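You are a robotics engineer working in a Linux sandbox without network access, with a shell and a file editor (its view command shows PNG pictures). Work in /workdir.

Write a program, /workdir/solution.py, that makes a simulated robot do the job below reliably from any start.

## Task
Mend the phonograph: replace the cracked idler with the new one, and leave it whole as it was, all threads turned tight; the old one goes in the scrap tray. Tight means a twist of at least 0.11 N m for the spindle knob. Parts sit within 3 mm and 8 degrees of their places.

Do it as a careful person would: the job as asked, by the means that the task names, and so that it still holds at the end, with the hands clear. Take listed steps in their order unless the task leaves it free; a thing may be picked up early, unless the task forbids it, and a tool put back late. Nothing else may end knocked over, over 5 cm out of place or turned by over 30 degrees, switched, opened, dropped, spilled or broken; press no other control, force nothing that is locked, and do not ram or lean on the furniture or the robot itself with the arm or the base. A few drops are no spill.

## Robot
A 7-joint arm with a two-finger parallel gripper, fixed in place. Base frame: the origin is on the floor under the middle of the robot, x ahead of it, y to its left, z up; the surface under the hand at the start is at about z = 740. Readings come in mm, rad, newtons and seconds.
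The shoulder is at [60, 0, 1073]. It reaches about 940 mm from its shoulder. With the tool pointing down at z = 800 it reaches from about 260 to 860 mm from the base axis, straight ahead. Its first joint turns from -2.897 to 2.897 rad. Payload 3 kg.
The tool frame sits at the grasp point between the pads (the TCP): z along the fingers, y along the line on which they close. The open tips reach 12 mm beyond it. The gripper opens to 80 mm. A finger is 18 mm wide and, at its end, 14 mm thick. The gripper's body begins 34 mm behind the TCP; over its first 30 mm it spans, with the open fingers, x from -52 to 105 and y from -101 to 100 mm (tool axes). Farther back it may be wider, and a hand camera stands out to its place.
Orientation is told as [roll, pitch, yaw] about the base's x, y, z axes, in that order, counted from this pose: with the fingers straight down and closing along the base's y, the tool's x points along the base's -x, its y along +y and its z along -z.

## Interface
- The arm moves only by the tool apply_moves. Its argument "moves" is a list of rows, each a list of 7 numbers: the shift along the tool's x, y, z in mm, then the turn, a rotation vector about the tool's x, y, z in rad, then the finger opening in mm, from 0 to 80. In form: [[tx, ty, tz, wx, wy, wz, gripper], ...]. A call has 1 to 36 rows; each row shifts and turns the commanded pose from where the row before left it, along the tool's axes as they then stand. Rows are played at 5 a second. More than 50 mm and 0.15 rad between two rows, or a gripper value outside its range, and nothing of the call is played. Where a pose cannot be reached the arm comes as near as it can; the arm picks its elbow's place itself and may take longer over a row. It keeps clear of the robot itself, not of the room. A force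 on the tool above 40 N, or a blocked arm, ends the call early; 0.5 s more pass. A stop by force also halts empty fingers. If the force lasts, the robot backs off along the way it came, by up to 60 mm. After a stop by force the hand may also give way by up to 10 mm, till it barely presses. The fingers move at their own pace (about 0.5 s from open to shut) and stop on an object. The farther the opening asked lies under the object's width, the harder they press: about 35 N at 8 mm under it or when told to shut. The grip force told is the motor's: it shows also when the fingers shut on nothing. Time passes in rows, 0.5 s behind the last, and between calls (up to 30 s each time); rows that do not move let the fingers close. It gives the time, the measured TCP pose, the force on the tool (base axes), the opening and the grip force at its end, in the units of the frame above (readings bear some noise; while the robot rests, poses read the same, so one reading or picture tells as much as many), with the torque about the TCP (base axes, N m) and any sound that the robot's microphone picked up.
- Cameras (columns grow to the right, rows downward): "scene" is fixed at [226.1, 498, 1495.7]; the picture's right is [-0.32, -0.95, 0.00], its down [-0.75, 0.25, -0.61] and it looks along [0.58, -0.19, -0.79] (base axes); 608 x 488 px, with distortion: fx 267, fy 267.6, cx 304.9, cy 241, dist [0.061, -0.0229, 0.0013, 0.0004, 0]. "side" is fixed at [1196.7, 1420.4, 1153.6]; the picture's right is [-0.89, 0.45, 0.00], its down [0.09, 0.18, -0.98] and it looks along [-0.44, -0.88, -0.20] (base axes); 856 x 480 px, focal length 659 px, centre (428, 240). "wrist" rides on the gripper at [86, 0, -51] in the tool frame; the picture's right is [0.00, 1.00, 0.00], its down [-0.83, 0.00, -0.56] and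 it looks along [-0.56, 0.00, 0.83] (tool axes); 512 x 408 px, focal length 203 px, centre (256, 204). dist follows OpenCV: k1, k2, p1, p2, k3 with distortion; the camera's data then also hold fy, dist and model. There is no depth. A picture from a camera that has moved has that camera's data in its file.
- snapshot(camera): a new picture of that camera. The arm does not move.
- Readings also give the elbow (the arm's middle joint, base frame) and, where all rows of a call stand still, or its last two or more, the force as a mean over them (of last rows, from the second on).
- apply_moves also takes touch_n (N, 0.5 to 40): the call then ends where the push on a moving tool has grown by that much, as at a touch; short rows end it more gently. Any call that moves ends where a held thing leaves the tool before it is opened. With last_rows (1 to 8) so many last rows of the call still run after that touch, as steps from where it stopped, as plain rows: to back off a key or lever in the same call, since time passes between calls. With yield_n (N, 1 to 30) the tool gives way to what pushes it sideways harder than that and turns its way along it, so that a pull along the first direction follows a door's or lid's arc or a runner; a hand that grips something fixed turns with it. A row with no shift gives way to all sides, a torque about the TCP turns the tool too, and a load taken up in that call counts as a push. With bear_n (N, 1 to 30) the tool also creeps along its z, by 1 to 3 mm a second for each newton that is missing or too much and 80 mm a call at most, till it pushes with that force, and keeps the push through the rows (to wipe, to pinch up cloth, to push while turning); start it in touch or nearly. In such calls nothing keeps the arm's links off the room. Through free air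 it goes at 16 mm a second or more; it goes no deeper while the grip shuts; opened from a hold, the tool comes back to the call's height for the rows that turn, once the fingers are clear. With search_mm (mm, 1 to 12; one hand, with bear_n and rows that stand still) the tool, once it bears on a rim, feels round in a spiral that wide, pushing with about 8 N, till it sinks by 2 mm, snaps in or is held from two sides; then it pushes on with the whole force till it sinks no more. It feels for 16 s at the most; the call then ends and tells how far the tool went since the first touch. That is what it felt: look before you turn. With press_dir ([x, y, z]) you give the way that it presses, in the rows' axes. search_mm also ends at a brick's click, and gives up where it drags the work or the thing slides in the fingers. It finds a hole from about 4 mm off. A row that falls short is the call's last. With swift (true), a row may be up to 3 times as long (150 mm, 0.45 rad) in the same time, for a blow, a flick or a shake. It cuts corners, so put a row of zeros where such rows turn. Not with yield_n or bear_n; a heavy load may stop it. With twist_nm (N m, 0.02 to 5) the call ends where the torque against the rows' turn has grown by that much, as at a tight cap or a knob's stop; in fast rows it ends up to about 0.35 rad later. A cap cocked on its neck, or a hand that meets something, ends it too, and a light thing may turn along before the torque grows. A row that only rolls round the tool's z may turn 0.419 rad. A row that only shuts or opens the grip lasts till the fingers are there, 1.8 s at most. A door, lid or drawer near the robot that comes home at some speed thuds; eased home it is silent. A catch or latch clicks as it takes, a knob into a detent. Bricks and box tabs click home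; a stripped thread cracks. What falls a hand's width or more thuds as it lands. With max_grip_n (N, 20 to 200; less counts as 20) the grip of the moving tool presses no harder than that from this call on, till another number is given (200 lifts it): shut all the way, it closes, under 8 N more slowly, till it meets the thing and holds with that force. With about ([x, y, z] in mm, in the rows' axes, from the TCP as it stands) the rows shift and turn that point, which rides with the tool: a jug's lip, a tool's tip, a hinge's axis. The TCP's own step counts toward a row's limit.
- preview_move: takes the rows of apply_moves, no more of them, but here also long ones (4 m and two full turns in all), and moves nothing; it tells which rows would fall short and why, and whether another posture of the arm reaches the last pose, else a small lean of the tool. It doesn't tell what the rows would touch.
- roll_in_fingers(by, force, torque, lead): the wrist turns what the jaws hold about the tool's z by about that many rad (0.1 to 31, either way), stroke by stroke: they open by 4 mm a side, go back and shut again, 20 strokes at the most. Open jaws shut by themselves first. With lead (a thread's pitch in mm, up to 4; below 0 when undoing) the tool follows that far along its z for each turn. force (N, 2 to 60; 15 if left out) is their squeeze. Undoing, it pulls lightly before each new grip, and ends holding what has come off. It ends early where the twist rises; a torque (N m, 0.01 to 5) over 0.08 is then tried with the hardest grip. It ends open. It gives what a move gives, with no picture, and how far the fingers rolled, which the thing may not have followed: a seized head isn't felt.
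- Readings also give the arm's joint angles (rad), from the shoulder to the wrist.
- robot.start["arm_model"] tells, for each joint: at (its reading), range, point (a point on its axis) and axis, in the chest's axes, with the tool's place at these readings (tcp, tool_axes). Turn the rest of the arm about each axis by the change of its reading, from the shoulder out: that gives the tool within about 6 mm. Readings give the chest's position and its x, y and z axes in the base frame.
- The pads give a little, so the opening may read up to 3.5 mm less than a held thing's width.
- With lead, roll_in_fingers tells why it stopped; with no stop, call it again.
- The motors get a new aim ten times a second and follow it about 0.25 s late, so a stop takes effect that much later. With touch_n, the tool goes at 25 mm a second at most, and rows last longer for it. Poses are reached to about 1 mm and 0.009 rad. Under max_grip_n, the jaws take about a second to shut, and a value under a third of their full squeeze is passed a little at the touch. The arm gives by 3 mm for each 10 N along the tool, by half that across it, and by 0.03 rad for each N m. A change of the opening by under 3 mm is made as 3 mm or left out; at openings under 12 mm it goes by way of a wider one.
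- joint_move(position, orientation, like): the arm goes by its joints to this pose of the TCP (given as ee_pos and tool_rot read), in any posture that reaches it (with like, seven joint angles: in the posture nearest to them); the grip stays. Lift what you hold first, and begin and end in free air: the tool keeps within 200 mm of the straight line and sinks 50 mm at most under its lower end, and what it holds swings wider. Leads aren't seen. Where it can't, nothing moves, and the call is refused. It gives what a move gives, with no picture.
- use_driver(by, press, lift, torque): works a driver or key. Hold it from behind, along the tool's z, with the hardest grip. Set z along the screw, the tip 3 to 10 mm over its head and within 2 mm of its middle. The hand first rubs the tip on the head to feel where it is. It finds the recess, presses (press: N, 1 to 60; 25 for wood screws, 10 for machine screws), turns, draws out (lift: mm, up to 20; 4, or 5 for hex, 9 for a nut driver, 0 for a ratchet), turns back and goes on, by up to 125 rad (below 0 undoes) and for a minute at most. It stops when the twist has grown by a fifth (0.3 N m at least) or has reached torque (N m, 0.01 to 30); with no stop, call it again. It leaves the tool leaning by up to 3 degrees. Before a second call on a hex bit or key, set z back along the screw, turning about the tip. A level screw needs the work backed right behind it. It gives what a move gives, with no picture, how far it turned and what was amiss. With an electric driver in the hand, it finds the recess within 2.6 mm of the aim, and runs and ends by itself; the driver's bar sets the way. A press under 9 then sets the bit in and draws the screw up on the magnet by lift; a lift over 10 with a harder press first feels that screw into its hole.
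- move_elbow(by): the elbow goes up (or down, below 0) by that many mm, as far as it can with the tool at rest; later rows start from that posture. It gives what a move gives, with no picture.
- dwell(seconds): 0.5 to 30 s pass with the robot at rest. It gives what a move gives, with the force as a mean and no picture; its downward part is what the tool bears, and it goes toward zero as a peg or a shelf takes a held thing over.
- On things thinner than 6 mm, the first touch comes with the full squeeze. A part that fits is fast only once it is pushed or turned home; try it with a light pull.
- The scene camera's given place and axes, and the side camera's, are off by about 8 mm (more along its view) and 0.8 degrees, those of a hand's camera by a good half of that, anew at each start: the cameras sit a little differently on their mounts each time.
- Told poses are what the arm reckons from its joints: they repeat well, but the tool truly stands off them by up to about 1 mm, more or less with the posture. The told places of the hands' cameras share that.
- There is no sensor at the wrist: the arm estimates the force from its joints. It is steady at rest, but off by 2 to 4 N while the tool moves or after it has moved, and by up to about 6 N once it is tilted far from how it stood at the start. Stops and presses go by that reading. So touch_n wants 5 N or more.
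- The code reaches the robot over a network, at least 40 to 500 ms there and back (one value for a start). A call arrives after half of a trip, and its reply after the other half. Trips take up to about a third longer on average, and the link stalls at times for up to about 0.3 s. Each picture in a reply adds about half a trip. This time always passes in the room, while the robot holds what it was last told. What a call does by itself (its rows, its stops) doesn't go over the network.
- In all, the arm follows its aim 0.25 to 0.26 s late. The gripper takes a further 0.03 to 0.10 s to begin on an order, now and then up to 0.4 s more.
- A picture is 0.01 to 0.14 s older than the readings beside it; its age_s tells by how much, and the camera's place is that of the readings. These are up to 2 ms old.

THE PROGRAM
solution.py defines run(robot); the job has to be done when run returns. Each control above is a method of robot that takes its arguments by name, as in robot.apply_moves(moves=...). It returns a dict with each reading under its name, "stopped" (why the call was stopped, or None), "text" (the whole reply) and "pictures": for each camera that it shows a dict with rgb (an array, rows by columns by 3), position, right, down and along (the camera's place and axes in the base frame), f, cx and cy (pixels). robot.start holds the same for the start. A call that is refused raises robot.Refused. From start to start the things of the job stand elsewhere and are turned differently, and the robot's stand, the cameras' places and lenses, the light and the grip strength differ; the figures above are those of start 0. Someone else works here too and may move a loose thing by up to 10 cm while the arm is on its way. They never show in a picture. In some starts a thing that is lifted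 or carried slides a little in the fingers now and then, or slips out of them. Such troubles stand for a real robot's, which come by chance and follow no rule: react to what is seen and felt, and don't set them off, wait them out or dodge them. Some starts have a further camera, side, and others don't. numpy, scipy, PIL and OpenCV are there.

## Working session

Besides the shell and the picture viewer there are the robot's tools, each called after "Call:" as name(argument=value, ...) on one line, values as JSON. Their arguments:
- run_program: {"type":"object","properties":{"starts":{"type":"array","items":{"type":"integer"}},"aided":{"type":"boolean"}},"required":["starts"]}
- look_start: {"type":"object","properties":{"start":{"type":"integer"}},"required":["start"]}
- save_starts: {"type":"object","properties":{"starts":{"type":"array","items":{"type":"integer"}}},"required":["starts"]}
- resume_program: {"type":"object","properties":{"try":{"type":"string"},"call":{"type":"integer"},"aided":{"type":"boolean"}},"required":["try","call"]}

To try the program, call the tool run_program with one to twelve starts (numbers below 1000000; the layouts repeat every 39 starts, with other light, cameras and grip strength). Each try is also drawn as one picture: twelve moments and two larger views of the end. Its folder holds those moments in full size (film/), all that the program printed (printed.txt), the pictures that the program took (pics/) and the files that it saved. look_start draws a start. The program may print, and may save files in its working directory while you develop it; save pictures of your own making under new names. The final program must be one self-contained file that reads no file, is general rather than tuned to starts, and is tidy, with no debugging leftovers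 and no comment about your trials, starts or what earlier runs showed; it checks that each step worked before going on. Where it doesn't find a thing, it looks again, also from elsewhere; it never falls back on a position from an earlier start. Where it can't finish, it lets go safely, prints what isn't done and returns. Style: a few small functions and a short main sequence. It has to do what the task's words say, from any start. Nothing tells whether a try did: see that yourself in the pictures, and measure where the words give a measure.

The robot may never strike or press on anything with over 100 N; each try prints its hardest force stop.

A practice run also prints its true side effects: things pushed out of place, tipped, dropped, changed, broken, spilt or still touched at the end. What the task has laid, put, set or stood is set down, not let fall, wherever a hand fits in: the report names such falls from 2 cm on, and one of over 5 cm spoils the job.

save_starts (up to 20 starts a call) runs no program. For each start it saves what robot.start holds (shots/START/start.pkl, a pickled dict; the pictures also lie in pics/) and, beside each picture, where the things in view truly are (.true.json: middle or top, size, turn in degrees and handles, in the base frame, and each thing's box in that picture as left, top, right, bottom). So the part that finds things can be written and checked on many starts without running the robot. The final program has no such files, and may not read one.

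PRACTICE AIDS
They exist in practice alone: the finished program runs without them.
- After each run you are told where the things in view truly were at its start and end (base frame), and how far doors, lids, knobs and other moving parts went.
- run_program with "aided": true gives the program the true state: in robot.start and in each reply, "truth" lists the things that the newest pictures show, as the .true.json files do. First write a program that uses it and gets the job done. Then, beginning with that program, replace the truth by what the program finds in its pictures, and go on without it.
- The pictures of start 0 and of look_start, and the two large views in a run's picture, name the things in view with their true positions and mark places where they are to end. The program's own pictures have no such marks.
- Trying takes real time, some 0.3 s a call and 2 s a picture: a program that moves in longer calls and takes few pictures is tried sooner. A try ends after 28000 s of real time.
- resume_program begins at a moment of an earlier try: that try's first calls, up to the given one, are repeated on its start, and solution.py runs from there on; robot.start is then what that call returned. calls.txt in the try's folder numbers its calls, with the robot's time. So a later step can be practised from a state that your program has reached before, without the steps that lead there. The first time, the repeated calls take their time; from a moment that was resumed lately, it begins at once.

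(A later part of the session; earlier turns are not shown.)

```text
truly, at the end (base frame, mm): phonograph case middle [660.0, 275.0, 797.0], turned 92.0 degrees; new idler middle [696.0, 278.0, 797.0], turned 176.0 degrees; phonograph platter middle [656.0, 234.0, 814.0], turned 93.0 degrees; spindle knob middle [656.0, 234.0, 844.0], turned -23.0 degrees; cracked idler middle [598.0, 606.0, 757.0], turned -74.0 degrees; scrap tray top [597.0, 605.0, 753.0], turned 90.0 degrees; project board middle [637.0, 275.0, 744.0], turned 90.0 degrees; phonograph leaflet middle [372.0, 275.0, 873.0], turned 90.0 degrees; scrap tray middle [597.0, 605.0, 761.0], turned 90.0 degrees; red t-shirt middle [414.0, 14.0, 626.0], its own corners (two of the hem, then the upper outer ends) [[482.0, 16.0, 597.0], [423.0, 12.0, 596.0], [381.0, 112.0, 596.0], [468.0, -61.0, 596.0]], the middle of its top edge [313.0, 24.0, 597.0], 20% lying open
/turn_knob/grip/stay  t 342.2 p [656.7, 235.0, 853.0] r [0.0, 0.0, -1.628] F [-0.1, -1.73, 0.0] Mz 0.05 w 37.0 0.0 q [-0.41, 1.79] el 1288 
212 persist/screw_on/turn_knob/roll  t 345.6 p [656.4, 235.4, 853.4] r [0.001, -0.001, -2.304] F [1.4, 0.9, -0.8] Mz 0.16 w 37.0 0.0 q [0.6, -3.29] el 1279 
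213 persist/screw_on/turn_knob/move  t 346.4 p [656.4, 235.4, 853.2] r [0.0, -0.002, -2.314] F [1.2, 0.7, -0.5] Mz 0.17 w 37.0 0.1 q [0.59, -3.28] el 1279 
214 persist/screw_on/turn_knob/grip/stay  t 347.6 p [656.7, 235.0, 853.3] r [0.0, -0.002, -2.314] F [1.79, 0.45, -0.46] Mz 0.13 w 27.2 19.4 q [0.59, -3.28] el 1278 
215 persist/screw_on/turn_knob/roll  t 350.9 p [656.4, 235.6, 852.2] r [-0.002, -0.002, -1.625] F [-1.1, -2.5, 0.3] Mz 0.1 w 27.0 17.0 q [-0.42, 1.78] el 1287 
216 persist/screw_on/grip/stay  t 351.9 p [656.4, 235.6, 852.2] r [-0.002, -0.002, -1.625] F [0.03, -1.49, 0.25] Mz 0.01 w 36.8 0.0 q [-0.42, 1.78] el 1287 
217 persist/screw_on/roll  t 353.9 p [656.8, 235.1, 851.8] r [-0.001, 0.002, 1.077] F [-0.2, -1.1, -0.6] Mz -0.02 w 36.8 0.1 q [0.07, -0.66] el 1295 
218 persist/screw_on/move  t 354.7 p [656.8, 235.1, 851.8] r [0.0, 0.002, 1.07] F [1.3, -1.3, 0.1] Mz 0.03 w 36.8 0.0 q [0.07, -0.65] el 1295 
219 persist/screw_on/<genexpr>/tighten {'by': 6.0, 'torque': 0.2, 'lead': 1.0, 'force': 30} t 366.2 p [656.9, 235.4, 851.8] r [0.0, 0.002, 0.855] F [-1.29, -0.53, -0.53] Mz -0.12 w 42.5 0.0 q [0.04, -0.46] el 1295 ['fingers rolled: 0.035', 'strokes: 2', 'stopped: the twist at the wrist rose to the torque asked for']
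220 persist/screw_on/rise/move  t 367.0 p [656.5, 234.5, 878.3] r [0.0, 0.002, 0.853] F [0.7, -1.3, -1.5] Mz 0.02 w 42.5 0.1 q [0.04, -0.46] el 1306 
221 persist/screw_on/touch_top/move  t 367.8 p [657.2, 235.0, 875.0] r [0.0, 0.0, 0.853] F [0.9, 0.8, 0.7] Mz 0.03 w 0.0 26.2 q [0.04, -0.46] el 1305 
222 persist/screw_on/touch_top/feel {'touch_n': 6.0} t 369.8 p [657.0, 235.1, 865.1] r [0.0, 0.0, 0.853] F [0.0, 0.0, 1.0] Mz 0.1 w 0.0 26.8 q [0.04, -0.46] el 1300 ['stopped in row 7: TOUCH']
223 persist/screw_on/touch_top/rise/move  t 370.5 p [656.7, 235.2, 874.7] r [0.0, 0.0, 0.853] F [-0.7, -0.3, -1.0] Mz 0.14 w 0.0 27.0 q [0.04, -0.46] el 1305 
224 let_go/rise/move  t 371.3 p [656.7, 235.4, 919.3] r [0.0, 0.0, 0.853] F [-0.5, -0.9, -1.1] Mz -0.04 w 0.0 25.9 q [0.05, -0.46] el 1320 
225 let_go/move  t 372.1 p [656.9, 235.3, 919.4] r [0.0, 0.0, 0.853] F [-0.7, -0.7, -0.8] Mz -0.06 w 0.0 26.5 q [0.05, -0.46] el 1321 
The phonograph is mended.

start 3: the program ran to its end; ended at 372 s after 220 calls; force stops 0; side effects: none; picture: runs/019_start3/film.png
truly, at the start (base frame, mm): phonograph case middle [731.0, 182.0, 797.0], turned 94.0 degrees; new idler middle [767.0, 385.0, 753.0], turned 90.0 degrees; phonograph platter middle [729.0, 141.0, 814.0], turned 94.0 degrees; spindle knob middle [729.0, 141.0, 844.0], turned 94.0 degrees; scrap tray top [697.0, 505.0, 753.0], turned 90.0 degrees; phonograph leaflet middle [472.0, 175.0, 873.0], turned 90.0 degrees
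truly, at the end (base frame, mm): phonograph case middle [731.0, 181.0, 797.0], turned 94.0 degrees; new idler middle [767.0, 186.0, 797.0], turned -70.0 degrees; phonograph platter middle [728.0, 141.0, 814.0], turned 84.0 degrees; spindle knob middle [729.0, 141.0, 844.0], turned -29.0 degrees; cracked idler middle [696.0, 506.0, 757.0], turned -66.0 degrees; scrap tray top [697.0, 505.0, 753.0], turned 90.0 degrees; project board middle [737.0, 175.0, 744.0], turned 90.0 degrees; phonograph leaflet middle [472.0, 175.0, 873.0], turned 90.0 degrees; scrap tray middle [697.0, 505.0, 761.0], turned 90.0 degrees
stay  t 341.4 p [729.3, 141.9, 853.1] r [0.0, -0.002, -1.798] F [0.08, 0.57, 0.96] Mz 0.06 w 37.4 0.2 q [-0.32, 1.84] el 1261 
207 persist/screw_on/turn_knob/roll  t 344.8 p [730.0, 141.6, 853.5] r [-0.002, -0.005, -2.47] F [0.2, -0.1, -0.5] Mz 0.16 w 37.4 0.1 q [0.69, -3.25] el 1239 
208 persist/screw_on/turn_knob/move  t 345.6 p [730.0, 141.8, 853.2] r [-0.003, -0.005, -2.478] F [0.0, 0.7, -0.2] Mz 0.16 w 37.4 0.0 q [0.69, -3.25] el 1239 
209 persist/screw_on/turn_knob/grip/stay  t 347.3 p [730.0, 141.8, 853.1] r [-0.004, 0.003, -2.478] F [1.51, 0.76, -0.45] Mz 0.16 w 27.3 15.4 q [0.69, -3.25] el 1239 
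210 persist/screw_on/turn_knob/roll  t 350.7 p [729.1, 142.2, 852.4] r [-0.002, -0.003, -1.796] F [-3.2, -2.1, 0.9] Mz 0.09 w 26.7 14.5 q [-0.32, 1.84] el 1261 
211 persist/screw_on/grip/stay  t 351.6 p [729.4, 142.2, 851.5] r [-0.002, -0.003, -1.796] F [-1.19, -1.33, 0.49] Mz -0.1 w 36.8 0.0 q [-0.32, 1.84] el 1261 
212 persist/screw_on/roll  t 353.6 p [729.9, 141.7, 852.2] r [-0.002, 0.003, 0.914] F [-0.3, -1.5, 1.9] Mz 0.03 w 36.8 0.1 q [0.18, -0.61] el 1265 
213 persist/screw_on/move  t 354.4 p [729.9, 141.8, 852.3] r [-0.002, 0.004, 0.904] F [-0.1, -1.4, 1.7] Mz 0.02 w 36.8 0.0 q [0.18, -0.6] el 1265 
214 persist/screw_on/<genexpr>/tighten {'by': 6.0, 'torque': 0.2, 'lead': 1.0, 'force': 30} t 365.2 p [729.6, 142.2, 852.2] r [0.0, 0.002, 0.763] F [0.06, -1.49, 1.09] Mz 0.18 w 42.6 0.1 q [0.15, -0.47] el 1264 ['fingers rolled: 0.035', 'strokes: 2', 'stopped: the twist at the wrist rose to the torque asked for']
215 persist/screw_on/rise/move  t 366.0 p [729.0, 142.1, 877.8] r [0.0, 0.002, 0.763] F [2.2, -2.9, 0.6] Mz 0.04 w 42.6 0.0 q [0.16, -0.48] el 1276 
216 persist/screw_on/touch_top/move  t 367.2 p [729.5, 142.2, 875.2] r [0.0, 0.002, 0.763] F [1.2, -1.7, 0.3] Mz 0.07 w 0.0 20.0 q [0.16, -0.48] el 1276 
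217 persist/screw_on/touch_top/feel {'touch_n': 6.0} t 369.3 p [729.0, 142.2, 864.9] r [0.0, 0.002, 0.763] F [0.2, -3.2, 0.1] Mz 0.07 w 0.0 20.1 q [0.16, -0.47] el 1270 ['stopped in row 7: TOUCH']
218 persist/screw_on/touch_top/rise/move  t 370.0 p [729.4, 141.9, 874.4] r [0.0, 0.002, 0.763] F [-0.3, -2.2, 2.0] Mz 0.09 w 0.0 20.0 q [0.16, -0.48] el 1274 
219 let_go/rise/move  t 371.0 p [729.4, 141.7, 919.9] r [0.0, 0.002, 0.763] F [0.4, -0.8, 1.3] Mz 0.12 w 0.0 19.8 q [0.17, -0.48] el 1293 
220 let_go/move  t 371.7 p [729.2, 142.0, 919.5] r [0.0, 0.002, 0.763] F [0.5, -0.7, 1.3] Mz 0.12 w 0.0 20.3 q [0.17, -0.48] el 1293 
The phonograph is mended.

start 9: the program ran to its end; ended at 446 s after 224 calls; force stops 0; side effects: none; picture: runs/019_start9/film.png
truly, at the start (base frame, mm): phonograph case middle [622.0, 291.0, 797.0], turned 84.0 degrees; new idler middle [667.0, 485.0, 753.0], turned 90.0 degrees; phonograph platter middle [613.0, 252.0, 814.0], turned 84.0 degrees; spindle knob middle [613.0, 252.0, 844.0], turned 84.0 degrees; scrap tray top [597.0, 605.0, 753.0], turned 90.0 degrees; phonograph leaflet middle [372.0, 275.0, 873.0], turned 90.0 degrees; scrap tray middle [597.0, 605.0, 761.0], turned 90.0 degrees
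truly, at the end (base frame, mm): phonograph case middle [622.0, 291.0, 797.0], turned 84.0 degrees; new idler middle [658.0, 289.0, 797.0], turned 159.0 degrees; phonograph platter middle [613.0, 251.0, 814.0], turned 85.0 degrees; spindle knob middle [613.0, 252.0, 844.0], turned -41.0 degrees; cracked idler middle [598.0, 606.0, 757.0], turned -71.0 degrees; scrap tray top [597.0, 605.0, 753.0], turned 90.0 degrees; project board middle [637.0, 275.0, 744.0], turned 90.0 degrees; phonograph leaflet middle [372.0, 275.0, 873.0], turned 90.0 degrees; scrap tray middle [597.0, 605.0, 761.0], turned 90.0 degrees
.1 p [613.8, 251.7, 853.6] r [0.0, 0.002, -1.577] F [-0.46, -0.77, -4.47] Mz 0.06 w 37.2 0.1 q [-0.41, 1.79] el 1308 
211 persist/screw_on/turn_knob/roll  t 414.8 p [614.2, 251.5, 853.4] r [0.002, 0.002, -2.253] F [0.6, 0.2, -2.1] Mz -0.03 w 37.2 0.2 q [0.62, -3.27] el 1298 
212 persist/screw_on/turn_knob/move  t 415.9 p [614.0, 251.6, 853.0] r [0.0, 0.002, -2.259] F [1.3, 0.6, -1.5] Mz 0.05 w 37.2 0.0 q [0.62, -3.27] el 1297 
213 persist/screw_on/turn_knob/grip/stay  t 417.4 p [614.0, 251.7, 853.8] r [0.002, 0.002, -2.259] F [1.05, 0.67, -1.31] Mz -0.04 w 27.3 19.2 q [0.62, -3.27] el 1298 
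214 persist/screw_on/turn_knob/roll  t 421.0 p [613.4, 251.6, 852.3] r [-0.001, -0.002, -1.58] F [-4.5, -2.2, -1.7] Mz 0.25 w 27.6 18.7 q [-0.4, 1.8] el 1307 
215 persist/screw_on/grip/stay  t 422.6 p [613.4, 251.6, 852.3] r [0.0, -0.002, -1.58] F [-0.36, 1.8, -2.96] Mz -0.02 w 37.2 0.0 q [-0.4, 1.8] el 1308 
216 persist/screw_on/roll  t 425.2 p [613.9, 251.6, 852.1] r [0.004, 0.007, 1.122] F [0.6, 0.9, -1.0] Mz 0.05 w 37.2 0.1 q [0.11, -0.64] el 1312 
217 persist/screw_on/move  t 426.3 p [614.0, 251.6, 852.2] r [0.003, 0.005, 1.12] F [0.7, 0.9, -1.1] Mz 0.05 w 37.2 0.0 q [0.11, -0.64] el 1312 
218 persist/screw_on/<genexpr>/tighten {'by': 6.0, 'torque': 0.2, 'lead': 1.0, 'force': 30} t 437.7 p [613.5, 252.1, 852.2] r [0.002, 0.005, 1.108] F [-0.71, -0.09, 0.49] Mz 0.03 w 41.6 0.0 q [0.11, -0.62] el 1313 ['fingers rolled: 0.017', 'strokes: 2', 'stopped: the twist at the wrist rose to the torque asked for']
219 persist/screw_on/rise/move  t 438.8 p [613.1, 252.3, 878.4] r [0.002, 0.003, 1.108] F [-0.8, -0.3, -1.7] Mz 0.07 w 41.6 0.1 q [0.12, -0.63] el 1324 
220 persist/screw_on/touch_top/move  t 440.4 p [614.4, 252.1, 875.3] r [0.002, 0.005, 1.108] F [-1.2, -0.9, -1.6] Mz 0.04 w 0.0 26.8 q [0.12, -0.63] el 1322 
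221 persist/screw_on/touch_top/feel {'touch_n': 6.0} t 442.7 p [614.6, 252.2, 865.1] r [0.002, 0.005, 1.108] F [-2.6, -0.7, -0.4] Mz 0.03 w 0.0 26.8 q [0.12, -0.62] el 1318 ['stopped in row 7: TOUCH']
222 persist/screw_on/touch_top/rise/move  t 443.8 p [614.2, 252.1, 874.6] r [0.002, 0.003, 1.108] F [0.1, -0.8, -1.9] Mz -0.05 w 0.0 26.4 q [0.12, -0.63] el 1322 
223 let_go/rise/move  t 444.9 p [613.8, 251.6, 919.4] r [0.002, 0.005, 1.108] F [-2.0, -0.4, -1.6] Mz 0.06 w 0.0 26.5 q [0.13, -0.64] el 1338 
224 let_go/move  t 446.0 p [614.2, 251.7, 919.7] r [0.002, 0.005, 1.108] F [-1.9, -0.3, -1.0] Mz 0.06 w 0.0 26.3 q [0.13, -0.64] el 1338 
The phonograph is mended.

start 17: the program ran to its end; ended at 473 s after 223 calls; force stops 0; side effects: none; picture: runs/019_start17/film.png
truly, at the start (base frame, mm): phonograph case middle [708.0, 245.0, 797.0], turned 95.0 degrees; new idler middle [717.0, 435.0, 753.0], turned 90.0 degrees; phonograph platter middle [707.0, 204.0, 814.0], turned 95.0 degrees; spindle knob middle [706.0, 204.0, 844.0], turned 95.0 degrees; scrap tray top [647.0, 555.0, 753.0], turned 90.0 degrees; phonograph leaflet middle [420.0, 186.0, 873.0], turned 90.0 degrees
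truly, at the end (base frame, mm): phonograph case middle [708.0, 244.0, 797.0], turned 94.0 degrees; new idler middle [744.0, 249.0, 797.0], turned -171.0 degrees; phonograph platter middle [706.0, 204.0, 814.0], turned 89.0 degrees; spindle knob middle [706.0, 204.0, 844.0], turned -27.0 degrees; cracked idler middle [647.0, 555.0, 757.0], turned -71.0 degrees; scrap tray top [647.0, 555.0, 753.0], turned 90.0 degrees; project board middle [687.0, 225.0, 744.0], turned 90.0 degrees; phonograph leaflet middle [420.0, 186.0, 873.0], turned 90.0 degrees; scrap tray middle [647.0, 555.0, 761.0], turned 90.0 degrees
y  t 436.2 p [706.5, 204.6, 854.2] r [0.005, 0.002, -1.707] F [0.36, 0.82, -0.57] Mz 0.22 w 36.9 0.1 q [-0.29, 1.86] el 1268 
210 persist/screw_on/turn_knob/roll  t 440.0 p [707.0, 204.7, 853.7] r [0.002, 0.002, -2.368] F [0.5, 2.7, 0.3] Mz 0.19 w 36.9 0.0 q [0.72, -3.24] el 1242 
211 persist/screw_on/turn_knob/move  t 441.2 p [707.0, 204.5, 853.6] r [0.0, 0.002, -2.379] F [0.4, -0.1, -0.6] Mz 0.16 w 36.9 0.1 q [0.72, -3.23] el 1242 
212 persist/screw_on/turn_knob/grip/stay  t 442.9 p [707.3, 204.5, 853.5] r [0.0, 0.002, -2.379] F [0.48, -0.47, -0.57] Mz 0.19 w 27.0 17.7 q [0.72, -3.23] el 1242 
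213 persist/screw_on/turn_knob/roll  t 446.6 p [706.3, 204.1, 852.4] r [-0.002, 0.002, -1.709] F [-5.4, -3.4, 0.4] Mz 0.19 w 27.0 15.7 q [-0.29, 1.86] el 1266 
214 persist/screw_on/grip/stay  t 448.4 p [706.3, 204.2, 852.4] r [-0.002, 0.002, -1.71] F [-0.06, -0.55, -1.16] Mz 0.17 w 36.6 0.1 q [-0.29, 1.86] el 1266 
215 persist/screw_on/roll  t 450.8 p [707.1, 204.9, 852.3] r [0.0, -0.002, 1.006] F [0.2, 0.5, -1.2] Mz 0.16 w 36.6 0.1 q [0.21, -0.59] el 1269 
216 persist/screw_on/move  t 452.0 p [707.2, 204.8, 852.6] r [0.0, -0.004, 1.003] F [-1.0, 0.3, -0.5] Mz 0.18 w 36.6 0.1 q [0.21, -0.59] el 1269 
217 persist/screw_on/<genexpr>/tighten {'by': 6.0, 'torque': 0.2, 'lead': 1.0, 'force': 30} t 463.6 p [707.3, 204.9, 852.7] r [0.002, -0.003, 0.789] F [0.59, 1.07, -0.82] Mz 0.24 w 42.3 0.1 q [0.17, -0.4] el 1269 ['fingers rolled: 0.035', 'strokes: 2', 'stopped: the twist at the wrist rose to the torque asked for']
218 persist/screw_on/rise/move  t 464.8 p [706.9, 204.8, 878.4] r [0.003, -0.003, 0.789] F [-0.4, 0.2, -1.5] Mz 0.01 w 42.3 0.1 q [0.18, -0.4] el 1281 
219 persist/screw_on/touch_top/move  t 466.4 p [706.9, 204.0, 875.6] r [0.002, -0.003, 0.789] F [-2.2, 1.0, 0.3] Mz 0.25 w 0.0 23.8 q [0.18, -0.4] el 1280 
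220 persist/screw_on/touch_top/feel {'touch_n': 6.0} t 468.9 p [706.9, 204.0, 865.8] r [0.002, -0.003, 0.789] F [0.0, 0.9, 0.1] Mz 0.23 w 0.0 23.7 q [0.18, -0.4] el 1275 ['stopped in row 8: TOUCH']
221 persist/screw_on/touch_top/rise/move  t 470.1 p [706.7, 203.7, 875.1] r [0.002, -0.003, 0.789] F [0.7, 0.2, -1.4] Mz 0.01 w 0.0 24.7 q [0.18, -0.4] el 1280 
222 let_go/rise/move  t 471.3 p [707.0, 203.8, 920.0] r [0.002, -0.005, 0.789] F [-0.5, 0.4, -0.9] Mz 0.23 w 0.0 24.6 q [0.19, -0.41] el 1297 
223 let_go/move  t 472.4 p [706.9, 203.9, 919.8] r [0.002, -0.003, 0.789] F [0.5, 0.8, 0.1] Mz 0.24 w 0.0 24.0 q [0.19, -0.41] el 1297 
The phonograph is mended.

start 24: the program ran to its end; ended at 434 s after 231 calls; force stops 0; side effects: none; picture: runs/019_start24/film.png
truly, at the start (base frame, mm): phonograph case middle [664.0, 235.0, 797.0], turned 93.0 degrees; new idler middle [667.0, 435.0, 753.0], turned 90.0 degrees; phonograph platter middle [660.0, 195.0, 814.0], turned 93.0 degrees; spindle knob middle [660.0, 195.0, 844.0], turned 93.0 degrees; scrap tray top [597.0, 555.0, 753.0], turned 90.0 degrees; phonograph leaflet middle [372.0, 225.0, 873.0], turned 90.0 degrees; project board middle [637.0, 225.0, 744.0], turned 90.0 degrees; red t-shirt middle [414.0, -36.0, 626.0], its own corners (two of the hem, then the upper outer ends) [[482.0, -34.0, 597.0], [423.0, -38.0, 596.0], [381.0, 62.0, 596.0], [468.0, -111.0, 596.0]], the middle of its top edge [313.0, -26.0, 597.0], 20% lying open
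truly, at the end (base frame, mm): phonograph case middle [663.0, 235.0, 797.0], turned 92.0 degrees; new idler middle [699.0, 238.0, 797.0], turned -42.0 degrees; phonograph platter middle [659.0, 195.0, 814.0], turned 90.0 degrees; spindle knob middle [659.0, 195.0, 844.0], turned -27.0 degrees; cracked idler middle [596.0, 556.0, 757.0], turned 110.0 degrees; scrap tray top [597.0, 555.0, 753.0], turned 90.0 degrees; project board middle [637.0, 225.0, 744.0], turned 90.0 degrees; phonograph leaflet middle [372.0, 225.0, 873.0], turned 90.0 degrees; scrap tray middle [597.0, 555.0, 761.0], turned 90.0 degrees; red t-shirt middle [414.0, -36.0, 626.0], its own corners (two of the hem, then the upper outer ends) [[482.0, -34.0, 597.0], [423.0, -38.0, 596.0], [381.0, 62.0, 596.0], [468.0, -111.0, 596.0]], the middle of its top edge [313.0, -26.0, 597.0], 20% lying open
2 p [659.4, 195.8, 852.2] r [0.0, -0.004, -1.688] F [0.4, -0.65, 0.28] Mz 0.03 w 37.4 0.0 q [-0.47, 1.76] el 1292 
218 persist/screw_on/turn_knob/roll  t 404.9 p [659.2, 195.7, 852.4] r [0.004, -0.002, -2.36] F [1.6, -0.1, -0.1] Mz 0.05 w 37.4 0.1 q [0.55, -3.31] el 1287 
219 persist/screw_on/turn_knob/move  t 405.9 p [658.7, 195.9, 852.4] r [0.003, -0.002, -2.365] F [0.9, 0.1, 0.2] Mz 0.1 w 37.4 0.1 q [0.55, -3.3] el 1287 
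220 persist/screw_on/turn_knob/grip/stay  t 407.3 p [658.7, 195.8, 852.2] r [0.005, -0.002, -2.367] F [0.75, 0.32, -0.42] Mz 0.1 w 27.4 17.3 q [0.55, -3.3] el 1288 
221 persist/screw_on/turn_knob/roll  t 410.8 p [658.3, 195.4, 851.5] r [0.004, 0.002, -1.688] F [-2.2, -3.2, -0.8] Mz 0.1 w 27.0 16.5 q [-0.46, 1.76] el 1292 
222 persist/screw_on/grip/stay  t 411.8 p [658.7, 196.3, 851.4] r [0.004, 0.002, -1.688] F [-0.97, -1.07, -1.02] Mz 0.02 w 37.0 0.2 q [-0.46, 1.76] el 1292 
223 persist/screw_on/roll  t 413.9 p [658.9, 196.2, 851.4] r [-0.003, 0.003, 1.019] F [0.2, 0.3, 0.7] Mz -0.01 w 37.0 0.1 q [0.03, -0.68] el 1301 
224 persist/screw_on/move  t 414.9 p [658.8, 196.0, 851.2] r [-0.003, 0.002, 1.009] F [0.5, 0.4, 0.1] Mz 0.04 w 37.0 0.1 q [0.03, -0.67] el 1301 
225 persist/screw_on/<genexpr>/tighten {'by': 6.0, 'torque': 0.2, 'lead': 1.0, 'force': 30} t 426.6 p [658.6, 195.8, 851.1] r [0.001, -0.005, 0.798] F [-0.06, 0.08, -0.94] Mz -0.05 w 42.5 0.1 q [0.0, -0.48] el 1301 ['fingers rolled: 0.035', 'strokes: 2', 'stopped: the twist at the wrist rose to the torque asked for']
226 persist/screw_on/rise/move  t 427.6 p [658.4, 195.8, 877.6] r [0.001, -0.005, 0.798] F [0.8, -0.2, -0.5] Mz -0.04 w 42.5 0.2 q [0.0, -0.48] el 1313 
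227 persist/screw_on/touch_top/move  t 429.1 p [658.2, 195.7, 874.2] r [0.001, -0.005, 0.798] F [0.9, -0.1, -0.2] Mz 0.04 w 0.0 23.0 q [0.0, -0.48] el 1311 
228 persist/screw_on/touch_top/feel {'touch_n': 6.0} t 431.0 p [658.4, 195.8, 864.4] r [0.001, -0.005, 0.798] F [-0.1, -1.0, 0.4] Mz 0.25 w 0.0 23.7 q [0.0, -0.48] el 1308 ['stopped in row 6: TOUCH']
229 persist/screw_on/touch_top/rise/move  t 432.0 p [658.3, 195.6, 873.9] r [0.001, -0.005, 0.798] F [0.3, -0.3, -0.4] Mz 0.14 w 0.0 23.4 q [0.0, -0.48] el 1312 
230 let_go/rise/move  t 432.9 p [658.3, 195.7, 918.6] r [0.0, -0.005, 0.796] F [-0.5, -0.7, -1.7] Mz -0.09 w 0.0 23.4 q [0.01, -0.48] el 1328 
231 let_go/move  t 433.9 p [658.3, 195.7, 918.7] r [0.0, -0.006, 0.798] F [-0.3, -1.0, -1.2] Mz -0.04 w 0.0 23.9 q [0.01, -0.48] el 1328 
The phonograph is mended.

start 32: the program ran to its end; ended at 374 s after 216 calls; force stops 0; side effects: none; picture: runs/019_start32/film.png
truly, at the start (base frame, mm): phonograph case middle [604.0, 128.0, 797.0], turned 92.0 degrees; new idler middle [667.0, 335.0, 753.0], turned 90.0 degrees; phonograph platter middle [600.0, 87.0, 814.0], turned 92.0 degrees; spindle knob middle [600.0, 87.0, 844.0], turned 92.0 degrees; scrap tray top [597.0, 455.0, 753.0], turned 90.0 degrees; phonograph leaflet middle [372.0, 125.0, 873.0], turned 90.0 degrees
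truly, at the end (base frame, mm): phonograph case middle [604.0, 128.0, 797.0], turned 92.0 degrees; new idler middle [641.0, 130.0, 797.0], turned 171.0 degrees; phonograph platter middle [600.0, 87.0, 814.0], turned 91.0 degrees; spindle knob middle [600.0, 87.0, 844.0], turned -32.0 degrees; cracked idler middle [596.0, 455.0, 757.0], turned 114.0 degrees; scrap tray top [597.0, 455.0, 753.0], turned 90.0 degrees; project board middle [637.0, 125.0, 744.0], turned 90.0 degrees; phonograph leaflet middle [372.0, 125.0, 873.0], turned 90.0 degrees; scrap tray middle [597.0, 455.0, 761.0], turned 90.0 degrees
 342.5 p [600.4, 87.7, 854.1] r [-0.003, -0.002, -1.84] F [-0.42, -0.95, 0.62] Mz 0.04 w 37.2 0.0 q [-0.26, 1.88] el 1341 
203 persist/screw_on/turn_knob/roll  t 346.0 p [600.6, 87.4, 853.7] r [-0.001, 0.0, -2.513] F [-0.6, -2.2, -0.3] Mz -0.04 w 37.2 0.0 q [0.7, -3.27] el 1328 
204 persist/screw_on/turn_knob/move  t 346.9 p [600.2, 87.5, 853.4] r [-0.001, 0.0, -2.522] F [1.1, -2.4, -1.2] Mz -0.06 w 37.2 0.0 q [0.7, -3.26] el 1328 
205 persist/screw_on/turn_knob/grip/stay  t 348.4 p [600.2, 87.5, 853.4] r [-0.004, 0.0, -2.529] F [1.44, -2.06, -1.41] Mz -0.03 w 27.4 17.5 q [0.69, -3.25] el 1328 
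206 persist/screw_on/turn_knob/roll  t 351.9 p [599.9, 87.8, 852.9] r [0.0, 0.0, -1.841] F [2.0, -1.9, 1.3] Mz 0.26 w 26.6 15.2 q [-0.27, 1.88] el 1340 
207 persist/screw_on/grip/stay  t 353.0 p [599.9, 87.8, 852.9] r [0.0, 0.0, -1.841] F [0.99, -1.92, 1.39] Mz 0.01 w 37.5 0.0 q [-0.27, 1.88] el 1340 
208 persist/screw_on/roll  t 355.1 p [600.3, 87.1, 852.9] r [0.005, 0.0, 0.866] F [-0.3, -2.7, -0.4] Mz -0.14 w 37.5 0.1 q [0.19, -0.62] el 1341 
209 persist/screw_on/move  t 356.0 p [600.2, 87.6, 852.9] r [0.005, -0.002, 0.857] F [-1.9, -1.8, -0.5] Mz -0.11 w 37.5 0.1 q [0.19, -0.62] el 1341 
210 persist/screw_on/<genexpr>/tighten {'by': 6.0, 'torque': 0.2, 'lead': 1.0, 'force': 30} t 367.4 p [600.6, 87.9, 853.0] r [-0.001, 0.002, 0.689] F [-0.17, -2.28, -0.05] Mz -0.04 w 42.3 0.0 q [0.16, -0.45] el 1340 ['fingers rolled: 0.035', 'strokes: 2', 'stopped: the twist at the wrist rose to the torque asked for']
211 persist/screw_on/rise/move  t 368.3 p [600.2, 87.5, 878.6] r [-0.001, 0.002, 0.689] F [-0.9, -0.6, -1.1] Mz -0.21 w 42.3 0.0 q [0.17, -0.47] el 1351 
212 persist/screw_on/touch_top/move  t 369.7 p [599.3, 87.3, 874.9] r [-0.001, 0.002, 0.689] F [-0.6, -2.1, 1.2] Mz -0.13 w 0.0 21.6 q [0.17, -0.46] el 1350 
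213 persist/screw_on/touch_top/feel {'touch_n': 6.0} t 371.7 p [599.7, 87.2, 864.8] r [-0.001, 0.002, 0.689] F [0.6, -1.7, 2.5] Mz -0.02 w 0.0 21.0 q [0.16, -0.46] el 1346 ['stopped in row 7: TOUCH']
214 persist/screw_on/touch_top/rise/move  t 372.6 p [599.6, 87.0, 875.0] r [-0.001, 0.002, 0.689] F [0.4, -0.9, 1.1] Mz -0.09 w 0.0 20.5 q [0.17, -0.46] el 1350 
215 let_go/rise/move  t 373.4 p [598.9, 87.4, 918.7] r [-0.002, 0.002, 0.691] F [-0.6, -0.9, 0.6] Mz -0.02 w 0.0 21.3 q [0.18, -0.48] el 1365 
216 let_go/move  t 374.3 p [600.1, 87.1, 918.6] r [-0.002, 0.002, 0.689] F [-0.2, -0.1, 0.7] Mz 0.04 w 0.0 21.4 q [0.18, -0.48] el 1364 
The phonograph is mended.

start 5: the program ran to its end; ended at 453 s after 231 calls; force stops 0; side effects: none; picture: runs/019_start5/film.png
truly, at the start (base frame, mm): phonograph case middle [621.0, 240.0, 797.0], turned 85.0 degrees; new idler middle [667.0, 435.0, 753.0], turned 90.0 degrees; phonograph platter middle [613.0, 200.0, 814.0], turned 85.0 degrees; spindle knob middle [613.0, 200.0, 844.0], turned 85.0 degrees; scrap tray top [597.0, 555.0, 753.0], turned 90.0 degrees; phonograph leaflet middle [372.0, 225.0, 873.0], turned 90.0 degrees; project board middle [637.0, 225.0, 744.0], turned 90.0 degrees
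truly, at the end (base frame, mm): phonograph case middle [621.0, 239.0, 797.0], turned 84.0 degrees; new idler middle [657.0, 238.0, 797.0], turned 175.0 degrees; phonograph platter middle [613.0, 200.0, 814.0], turned 85.0 degrees; spindle knob middle [612.0, 200.0, 844.0], turned -30.0 degrees; cracked idler middle [597.0, 555.0, 757.0], turned -139.0 degrees; scrap tray top [597.0, 555.0, 753.0], turned 90.0 degrees; project board middle [637.0, 225.0, 744.0], turned 90.0 degrees; phonograph leaflet middle [372.0, 225.0, 873.0], turned 90.0 degrees; scrap tray middle [597.0, 555.0, 761.0], turned 90.0 degrees
/grip/stay  t 418.9 p [612.3, 200.6, 853.3] r [0.002, 0.002, -1.658] F [0.74, -0.6, -0.09] Mz 0.1 w 36.8 0.0 q [-0.35, 1.83] el 1321 
218 persist/screw_on/turn_knob/roll  t 422.6 p [612.4, 200.7, 853.3] r [0.003, -0.002, -2.328] F [1.3, 0.0, -0.1] Mz -0.03 w 36.8 0.1 q [0.65, -3.26] el 1307 
219 persist/screw_on/turn_knob/move  t 423.7 p [612.5, 200.5, 853.3] r [0.002, -0.002, -2.338] F [1.1, -0.9, 0.3] Mz 0.14 w 36.8 0.0 q [0.65, -3.25] el 1307 
220 persist/screw_on/turn_knob/grip/stay  t 425.2 p [612.3, 200.7, 853.3] r [0.003, -0.002, -2.338] F [0.92, -1.19, 0.05] Mz 0.23 w 26.8 18.8 q [0.65, -3.25] el 1309 
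221 persist/screw_on/turn_knob/roll  t 428.9 p [611.9, 201.0, 852.4] r [-0.002, 0.001, -1.661] F [-2.6, -2.7, 0.5] Mz 0.2 w 27.5 17.8 q [-0.35, 1.83] el 1320 
222 persist/screw_on/grip/stay  t 430.3 p [612.7, 200.3, 852.4] r [-0.002, 0.001, -1.655] F [-0.72, -0.51, 0.61] Mz 0.09 w 37.2 0.0 q [-0.35, 1.82] el 1320 
223 persist/screw_on/roll  t 432.6 p [612.6, 200.5, 852.3] r [-0.002, -0.002, 1.052] F [0.3, -0.4, 0.3] Mz 0.29 w 37.2 0.0 q [0.14, -0.63] el 1323 
224 persist/screw_on/move  t 433.7 p [612.4, 200.8, 852.3] r [-0.002, 0.0, 1.047] F [0.7, -0.7, 0.2] Mz 0.21 w 37.2 0.0 q [0.14, -0.63] el 1322 
225 persist/screw_on/<genexpr>/tighten {'by': 6.0, 'torque': 0.2, 'lead': 1.0, 'force': 30} t 445.0 p [612.1, 201.1, 852.6] r [-0.002, 0.0, 0.983] F [0.82, -0.79, 0.36] Mz 0.2 w 42.0 0.1 q [0.13, -0.57] el 1323 ['fingers rolled: 0.0', 'strokes: 2', 'stopped: the twist at the wrist rose to the torque asked for']
226 persist/screw_on/rise/move  t 446.1 p [612.4, 200.8, 878.3] r [-0.002, 0.0, 0.983] F [0.5, -0.6, -1.0] Mz 0.15 w 42.0 0.1 q [0.14, -0.58] el 1334 
227 persist/screw_on/touch_top/move  t 447.7 p [612.1, 200.6, 874.1] r [-0.002, 0.0, 0.983] F [0.4, -1.0, 1.2] Mz 0.22 w 0.0 24.3 q [0.14, -0.57] el 1331 
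228 persist/screw_on/touch_top/feel {'touch_n': 6.0} t 449.8 p [612.4, 200.7, 864.4] r [-0.002, 0.0, 0.983] F [0.1, 0.8, 3.1] Mz 0.3 w 0.0 23.7 q [0.14, -0.57] el 1327 ['stopped in row 6: TOUCH']
229 persist/screw_on/touch_top/rise/move  t 450.9 p [612.2, 200.5, 873.9] r [0.0, 0.0, 0.983] F [1.4, -0.8, -0.8] Mz 0.17 w 0.0 24.1 q [0.14, -0.57] el 1331 
230 let_go/rise/move  t 452.0 p [612.0, 200.8, 918.3] r [-0.002, 0.0, 0.983] F [0.6, -0.3, 0.5] Mz 0.21 w 0.0 24.8 q [0.15, -0.59] el 1348 
231 let_go/move  t 453.1 p [612.3, 200.7, 919.6] r [-0.002, 0.0, 0.983] F [0.3, 0.2, 0.4] Mz 0.19 w 0.0 24.4 q [0.15, -0.59] el 1347 
The phonograph is mended.

start 13: the program ran to its end; ended at 419 s after 244 calls; force stops 0; side effects: none; picture: runs/019_start13/film.png
truly, at the start (base frame, mm): phonograph case middle [739.0, 131.0, 797.0], turned 89.0 degrees; new idler middle [767.0, 335.0, 753.0], turned 90.0 degrees; phonograph platter middle [733.0, 91.0, 814.0], turned 89.0 degrees; spindle knob middle [733.0, 91.0, 844.0], turned 89.0 degrees; scrap tray top [697.0, 455.0, 753.0], turned 90.0 degrees; phonograph leaflet middle [472.0, 125.0, 873.0], turned 90.0 degrees
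truly, at the end (base frame, mm): phonograph case middle [737.0, 129.0, 797.0], turned 88.0 degrees; new idler middle [775.0, 130.0, 797.0], turned -168.0 degrees; phonograph platter middle [732.0, 90.0, 814.0], turned 88.0 degrees; spindle knob middle [731.0, 89.0, 844.0], turned -33.0 degrees; cracked idler middle [697.0, 456.0, 757.0], turned -71.0 degrees; scrap tray top [697.0, 456.0, 753.0], turned 90.0 degrees; project board middle [737.0, 126.0, 744.0], turned 90.0 degrees; phonograph leaflet middle [472.0, 125.0, 873.0], turned 90.0 degrees; scrap tray middle [697.0, 456.0, 761.0], turned 90.0 degrees
rip/stay  t 388.2 p [732.3, 90.5, 853.4] r [-0.002, 0.002, -1.875] F [0.43, 0.35, -2.32] Mz -0.25 w 37.1 0.1 q [-0.41, 1.8] el 1263 
231 persist/screw_on/turn_knob/roll  t 391.6 p [733.0, 90.5, 852.8] r [0.0, 0.002, -2.539] F [1.4, 0.2, -2.2] Mz -0.17 w 37.1 0.1 q [0.63, -3.29] el 1249 
232 persist/screw_on/turn_knob/move  t 392.4 p [733.3, 90.0, 853.7] r [0.0, 0.002, -2.555] F [1.0, -0.8, -1.8] Mz -0.03 w 37.1 0.0 q [0.62, -3.27] el 1250 
233 persist/screw_on/turn_knob/grip/stay  t 393.5 p [733.6, 89.5, 853.8] r [0.0, 0.002, -2.555] F [0.78, -1.23, -1.97] Mz -0.04 w 26.9 17.3 q [0.62, -3.27] el 1250 
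234 persist/screw_on/turn_knob/roll  t 396.9 p [731.5, 88.2, 852.3] r [-0.004, 0.002, -1.871] F [-5.1, -5.0, -2.6] Mz -0.39 w 26.9 15.8 q [-0.41, 1.79] el 1263 
235 persist/screw_on/grip/stay  t 398.1 p [731.6, 88.3, 852.5] r [-0.004, 0.004, -1.873] F [1.15, -0.52, -2.45] Mz -0.56 w 36.4 0.0 q [-0.41, 1.79] el 1263 
236 persist/screw_on/roll  t 400.1 p [733.8, 90.2, 852.5] r [-0.005, 0.003, 0.834] F [1.7, -1.0, -1.7] Mz -0.31 w 36.4 0.0 q [0.1, -0.64] el 1270 
237 persist/screw_on/move  t 400.8 p [733.8, 90.3, 852.4] r [-0.004, 0.003, 0.825] F [1.1, -1.1, -1.3] Mz -0.29 w 36.4 0.1 q [0.1, -0.64] el 1270 
238 persist/screw_on/<genexpr>/tighten {'by': 6.0, 'torque': 0.2, 'lead': 1.0, 'force': 30} t 412.5 p [733.4, 90.0, 852.8] r [0.009, 0.004, 0.66] F [1.89, 0.66, -2.78] Mz -0.33 w 42.5 0.0 q [0.07, -0.49] el 1269 ['fingers rolled: 0.035', 'strokes: 2', 'stopped: the twist at the wrist rose to the torque asked for']
239 persist/screw_on/rise/move  t 413.3 p [732.7, 89.9, 877.9] r [0.009, 0.004, 0.66] F [1.4, -0.4, -3.3] Mz -0.17 w 42.5 0.0 q [0.08, -0.5] el 1281 
240 persist/screw_on/touch_top/move  t 414.6 p [733.1, 90.0, 875.4] r [0.009, 0.004, 0.66] F [0.8, 0.3, -2.8] Mz -0.17 w 0.0 31.2 q [0.08, -0.5] el 1280 
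241 persist/screw_on/touch_top/feel {'touch_n': 6.0} t 416.4 p [733.2, 90.1, 865.3] r [0.009, 0.004, 0.66] F [0.6, 0.2, -2.1] Mz -0.18 w 0.0 30.2 q [0.08, -0.49] el 1275 ['stopped in row 7: TOUCH']
242 persist/screw_on/touch_top/rise/move  t 417.2 p [732.8, 90.0, 874.7] r [0.009, 0.004, 0.66] F [-0.1, 0.5, -1.4] Mz -0.05 w 0.0 30.9 q [0.08, -0.5] el 1280 
243 let_go/rise/move  t 418.0 p [732.7, 90.3, 920.0] r [0.009, 0.004, 0.66] F [0.7, -0.2, -3.8] Mz -0.19 w 0.0 30.8 q [0.09, -0.5] el 1297 
244 let_go/move  t 418.9 p [733.0, 90.0, 919.8] r [0.0, 0.002, 0.659] F [0.2, -0.1, -4.6] Mz -0.29 w 0.0 30.7 q [0.08, -0.49] el 1297 
The phonograph is mended.

start 30: the program ran to its end; ended at 369 s after 216 calls; force stops 0; side effects: none; picture: runs/019_start30/film.png
truly, at the start (base frame, mm): phonograph case middle [687.0, 125.0, 797.0], turned 90.0 degrees; new idler middle [717.0, 335.0, 753.0], turned 90.0 degrees; phonograph platter middle [682.0, 85.0, 814.0], turned 90.0 degrees; spindle knob middle [682.0, 85.0, 844.0], turned 90.0 degrees; scrap tray top [647.0, 455.0, 753.0], turned 90.0 degrees; phonograph leaflet middle [422.0, 125.0, 873.0], turned 90.0 degrees
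truly, at the end (base frame, mm): phonograph case middle [687.0, 125.0, 797.0], turned 90.0 degrees; new idler middle [723.0, 127.0, 797.0], turned 170.0 degrees; phonograph platter middle [682.0, 85.0, 814.0], turned 90.0 degrees; spindle knob middle [682.0, 85.0, 844.0], turned -32.0 degrees; cracked idler middle [646.0, 455.0, 757.0], turned -133.0 degrees; scrap tray top [647.0, 455.0, 753.0], turned 90.0 degrees; project board middle [687.0, 125.0, 744.0], turned 90.0 degrees; phonograph leaflet middle [422.0, 125.0, 873.0], turned 90.0 degrees; scrap tray middle [647.0, 455.0, 761.0], turned 90.0 degrees
/stay  t 337.3 p [681.2, 85.8, 852.0] r [-0.003, -0.004, -1.866] F [0.3, -0.92, -1.34] Mz -0.09 w 37.4 0.1 q [-0.32, 1.84] el 1298 
203 persist/screw_on/turn_knob/roll  t 340.7 p [681.5, 84.7, 851.7] r [0.004, 0.002, -2.547] F [-0.1, -0.4, -0.6] Mz 0.04 w 37.4 0.0 q [0.69, -3.22] el 1280 
204 persist/screw_on/turn_knob/move  t 341.6 p [681.6, 84.7, 852.6] r [0.002, 0.002, -2.555] F [0.4, 0.1, -0.5] Mz -0.13 w 37.4 0.0 q [0.69, -3.22] el 1280 
205 persist/screw_on/turn_knob/grip/stay  t 342.8 p [681.4, 85.0, 852.6] r [0.002, 0.002, -2.555] F [0.12, 0.36, -0.53] Mz -0.05 w 27.5 19.4 q [0.69, -3.22] el 1280 
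206 persist/screw_on/turn_knob/roll  t 346.8 p [680.8, 85.3, 850.9] r [-0.002, 0.005, -1.865] F [0.4, -0.9, -1.6] Mz -0.1 w 26.9 18.8 q [-0.32, 1.83] el 1299 
207 persist/screw_on/grip/stay  t 347.9 p [680.7, 85.3, 850.9] r [-0.002, 0.005, -1.865] F [0.07, -0.12, -1.75] Mz -0.28 w 36.7 0.0 q [-0.32, 1.83] el 1299 
208 persist/screw_on/roll  t 349.9 p [681.1, 85.1, 851.0] r [0.002, -0.002, 0.839] F [1.0, -1.0, -1.8] Mz -0.19 w 36.7 0.1 q [0.18, -0.61] el 1301 
209 persist/screw_on/move  t 350.7 p [680.9, 85.0, 850.8] r [0.002, -0.004, 0.831] F [1.0, -0.3, -1.5] Mz -0.03 w 36.7 0.0 q [0.18, -0.61] el 1302 
210 persist/screw_on/<genexpr>/tighten {'by': 6.0, 'torque': 0.2, 'lead': 1.0, 'force': 30} t 362.4 p [681.1, 85.4, 850.9] r [0.0, -0.005, 0.7] F [1.35, 0.62, -1.27] Mz -0.06 w 42.5 0.0 q [0.15, -0.49] el 1302 ['fingers rolled: 0.035', 'strokes: 2', 'stopped: the twist at the wrist rose to the torque asked for']
211 persist/screw_on/rise/move  t 363.3 p [680.9, 85.4, 877.2] r [0.0, -0.005, 0.698] F [0.6, -0.5, -2.0] Mz -0.17 w 42.5 0.1 q [0.16, -0.49] el 1314 
212 persist/screw_on/touch_top/move  t 364.6 p [681.3, 85.3, 873.9] r [0.0, -0.005, 0.7] F [0.3, -0.1, -0.8] Mz -0.11 w 0.0 31.5 q [0.16, -0.49] el 1311 
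213 persist/screw_on/touch_top/feel {'touch_n': 6.0} t 366.7 p [680.6, 84.7, 864.0] r [0.0, -0.005, 0.7] F [0.3, -0.2, -0.8] Mz -0.14 w 0.0 32.4 q [0.15, -0.49] el 1308 ['stopped in row 7: TOUCH']
214 persist/screw_on/touch_top/rise/move  t 367.6 p [680.7, 84.7, 874.3] r [0.0, -0.005, 0.698] F [0.8, -0.3, -3.0] Mz -0.2 w 0.0 31.9 q [0.16, -0.49] el 1313 
215 let_go/rise/move  t 368.4 p [680.6, 84.5, 918.0] r [0.0, -0.005, 0.698] F [0.2, 0.3, -2.5] Mz -0.22 w 0.0 31.9 q [0.17, -0.5] el 1329 
216 let_go/move  t 369.2 p [680.7, 84.6, 917.8] r [0.0, -0.005, 0.698] F [0.4, 0.6, -2.5] Mz -0.19 w 0.0 31.6 q [0.17, -0.5] el 1328 
The phonograph is mended.
```

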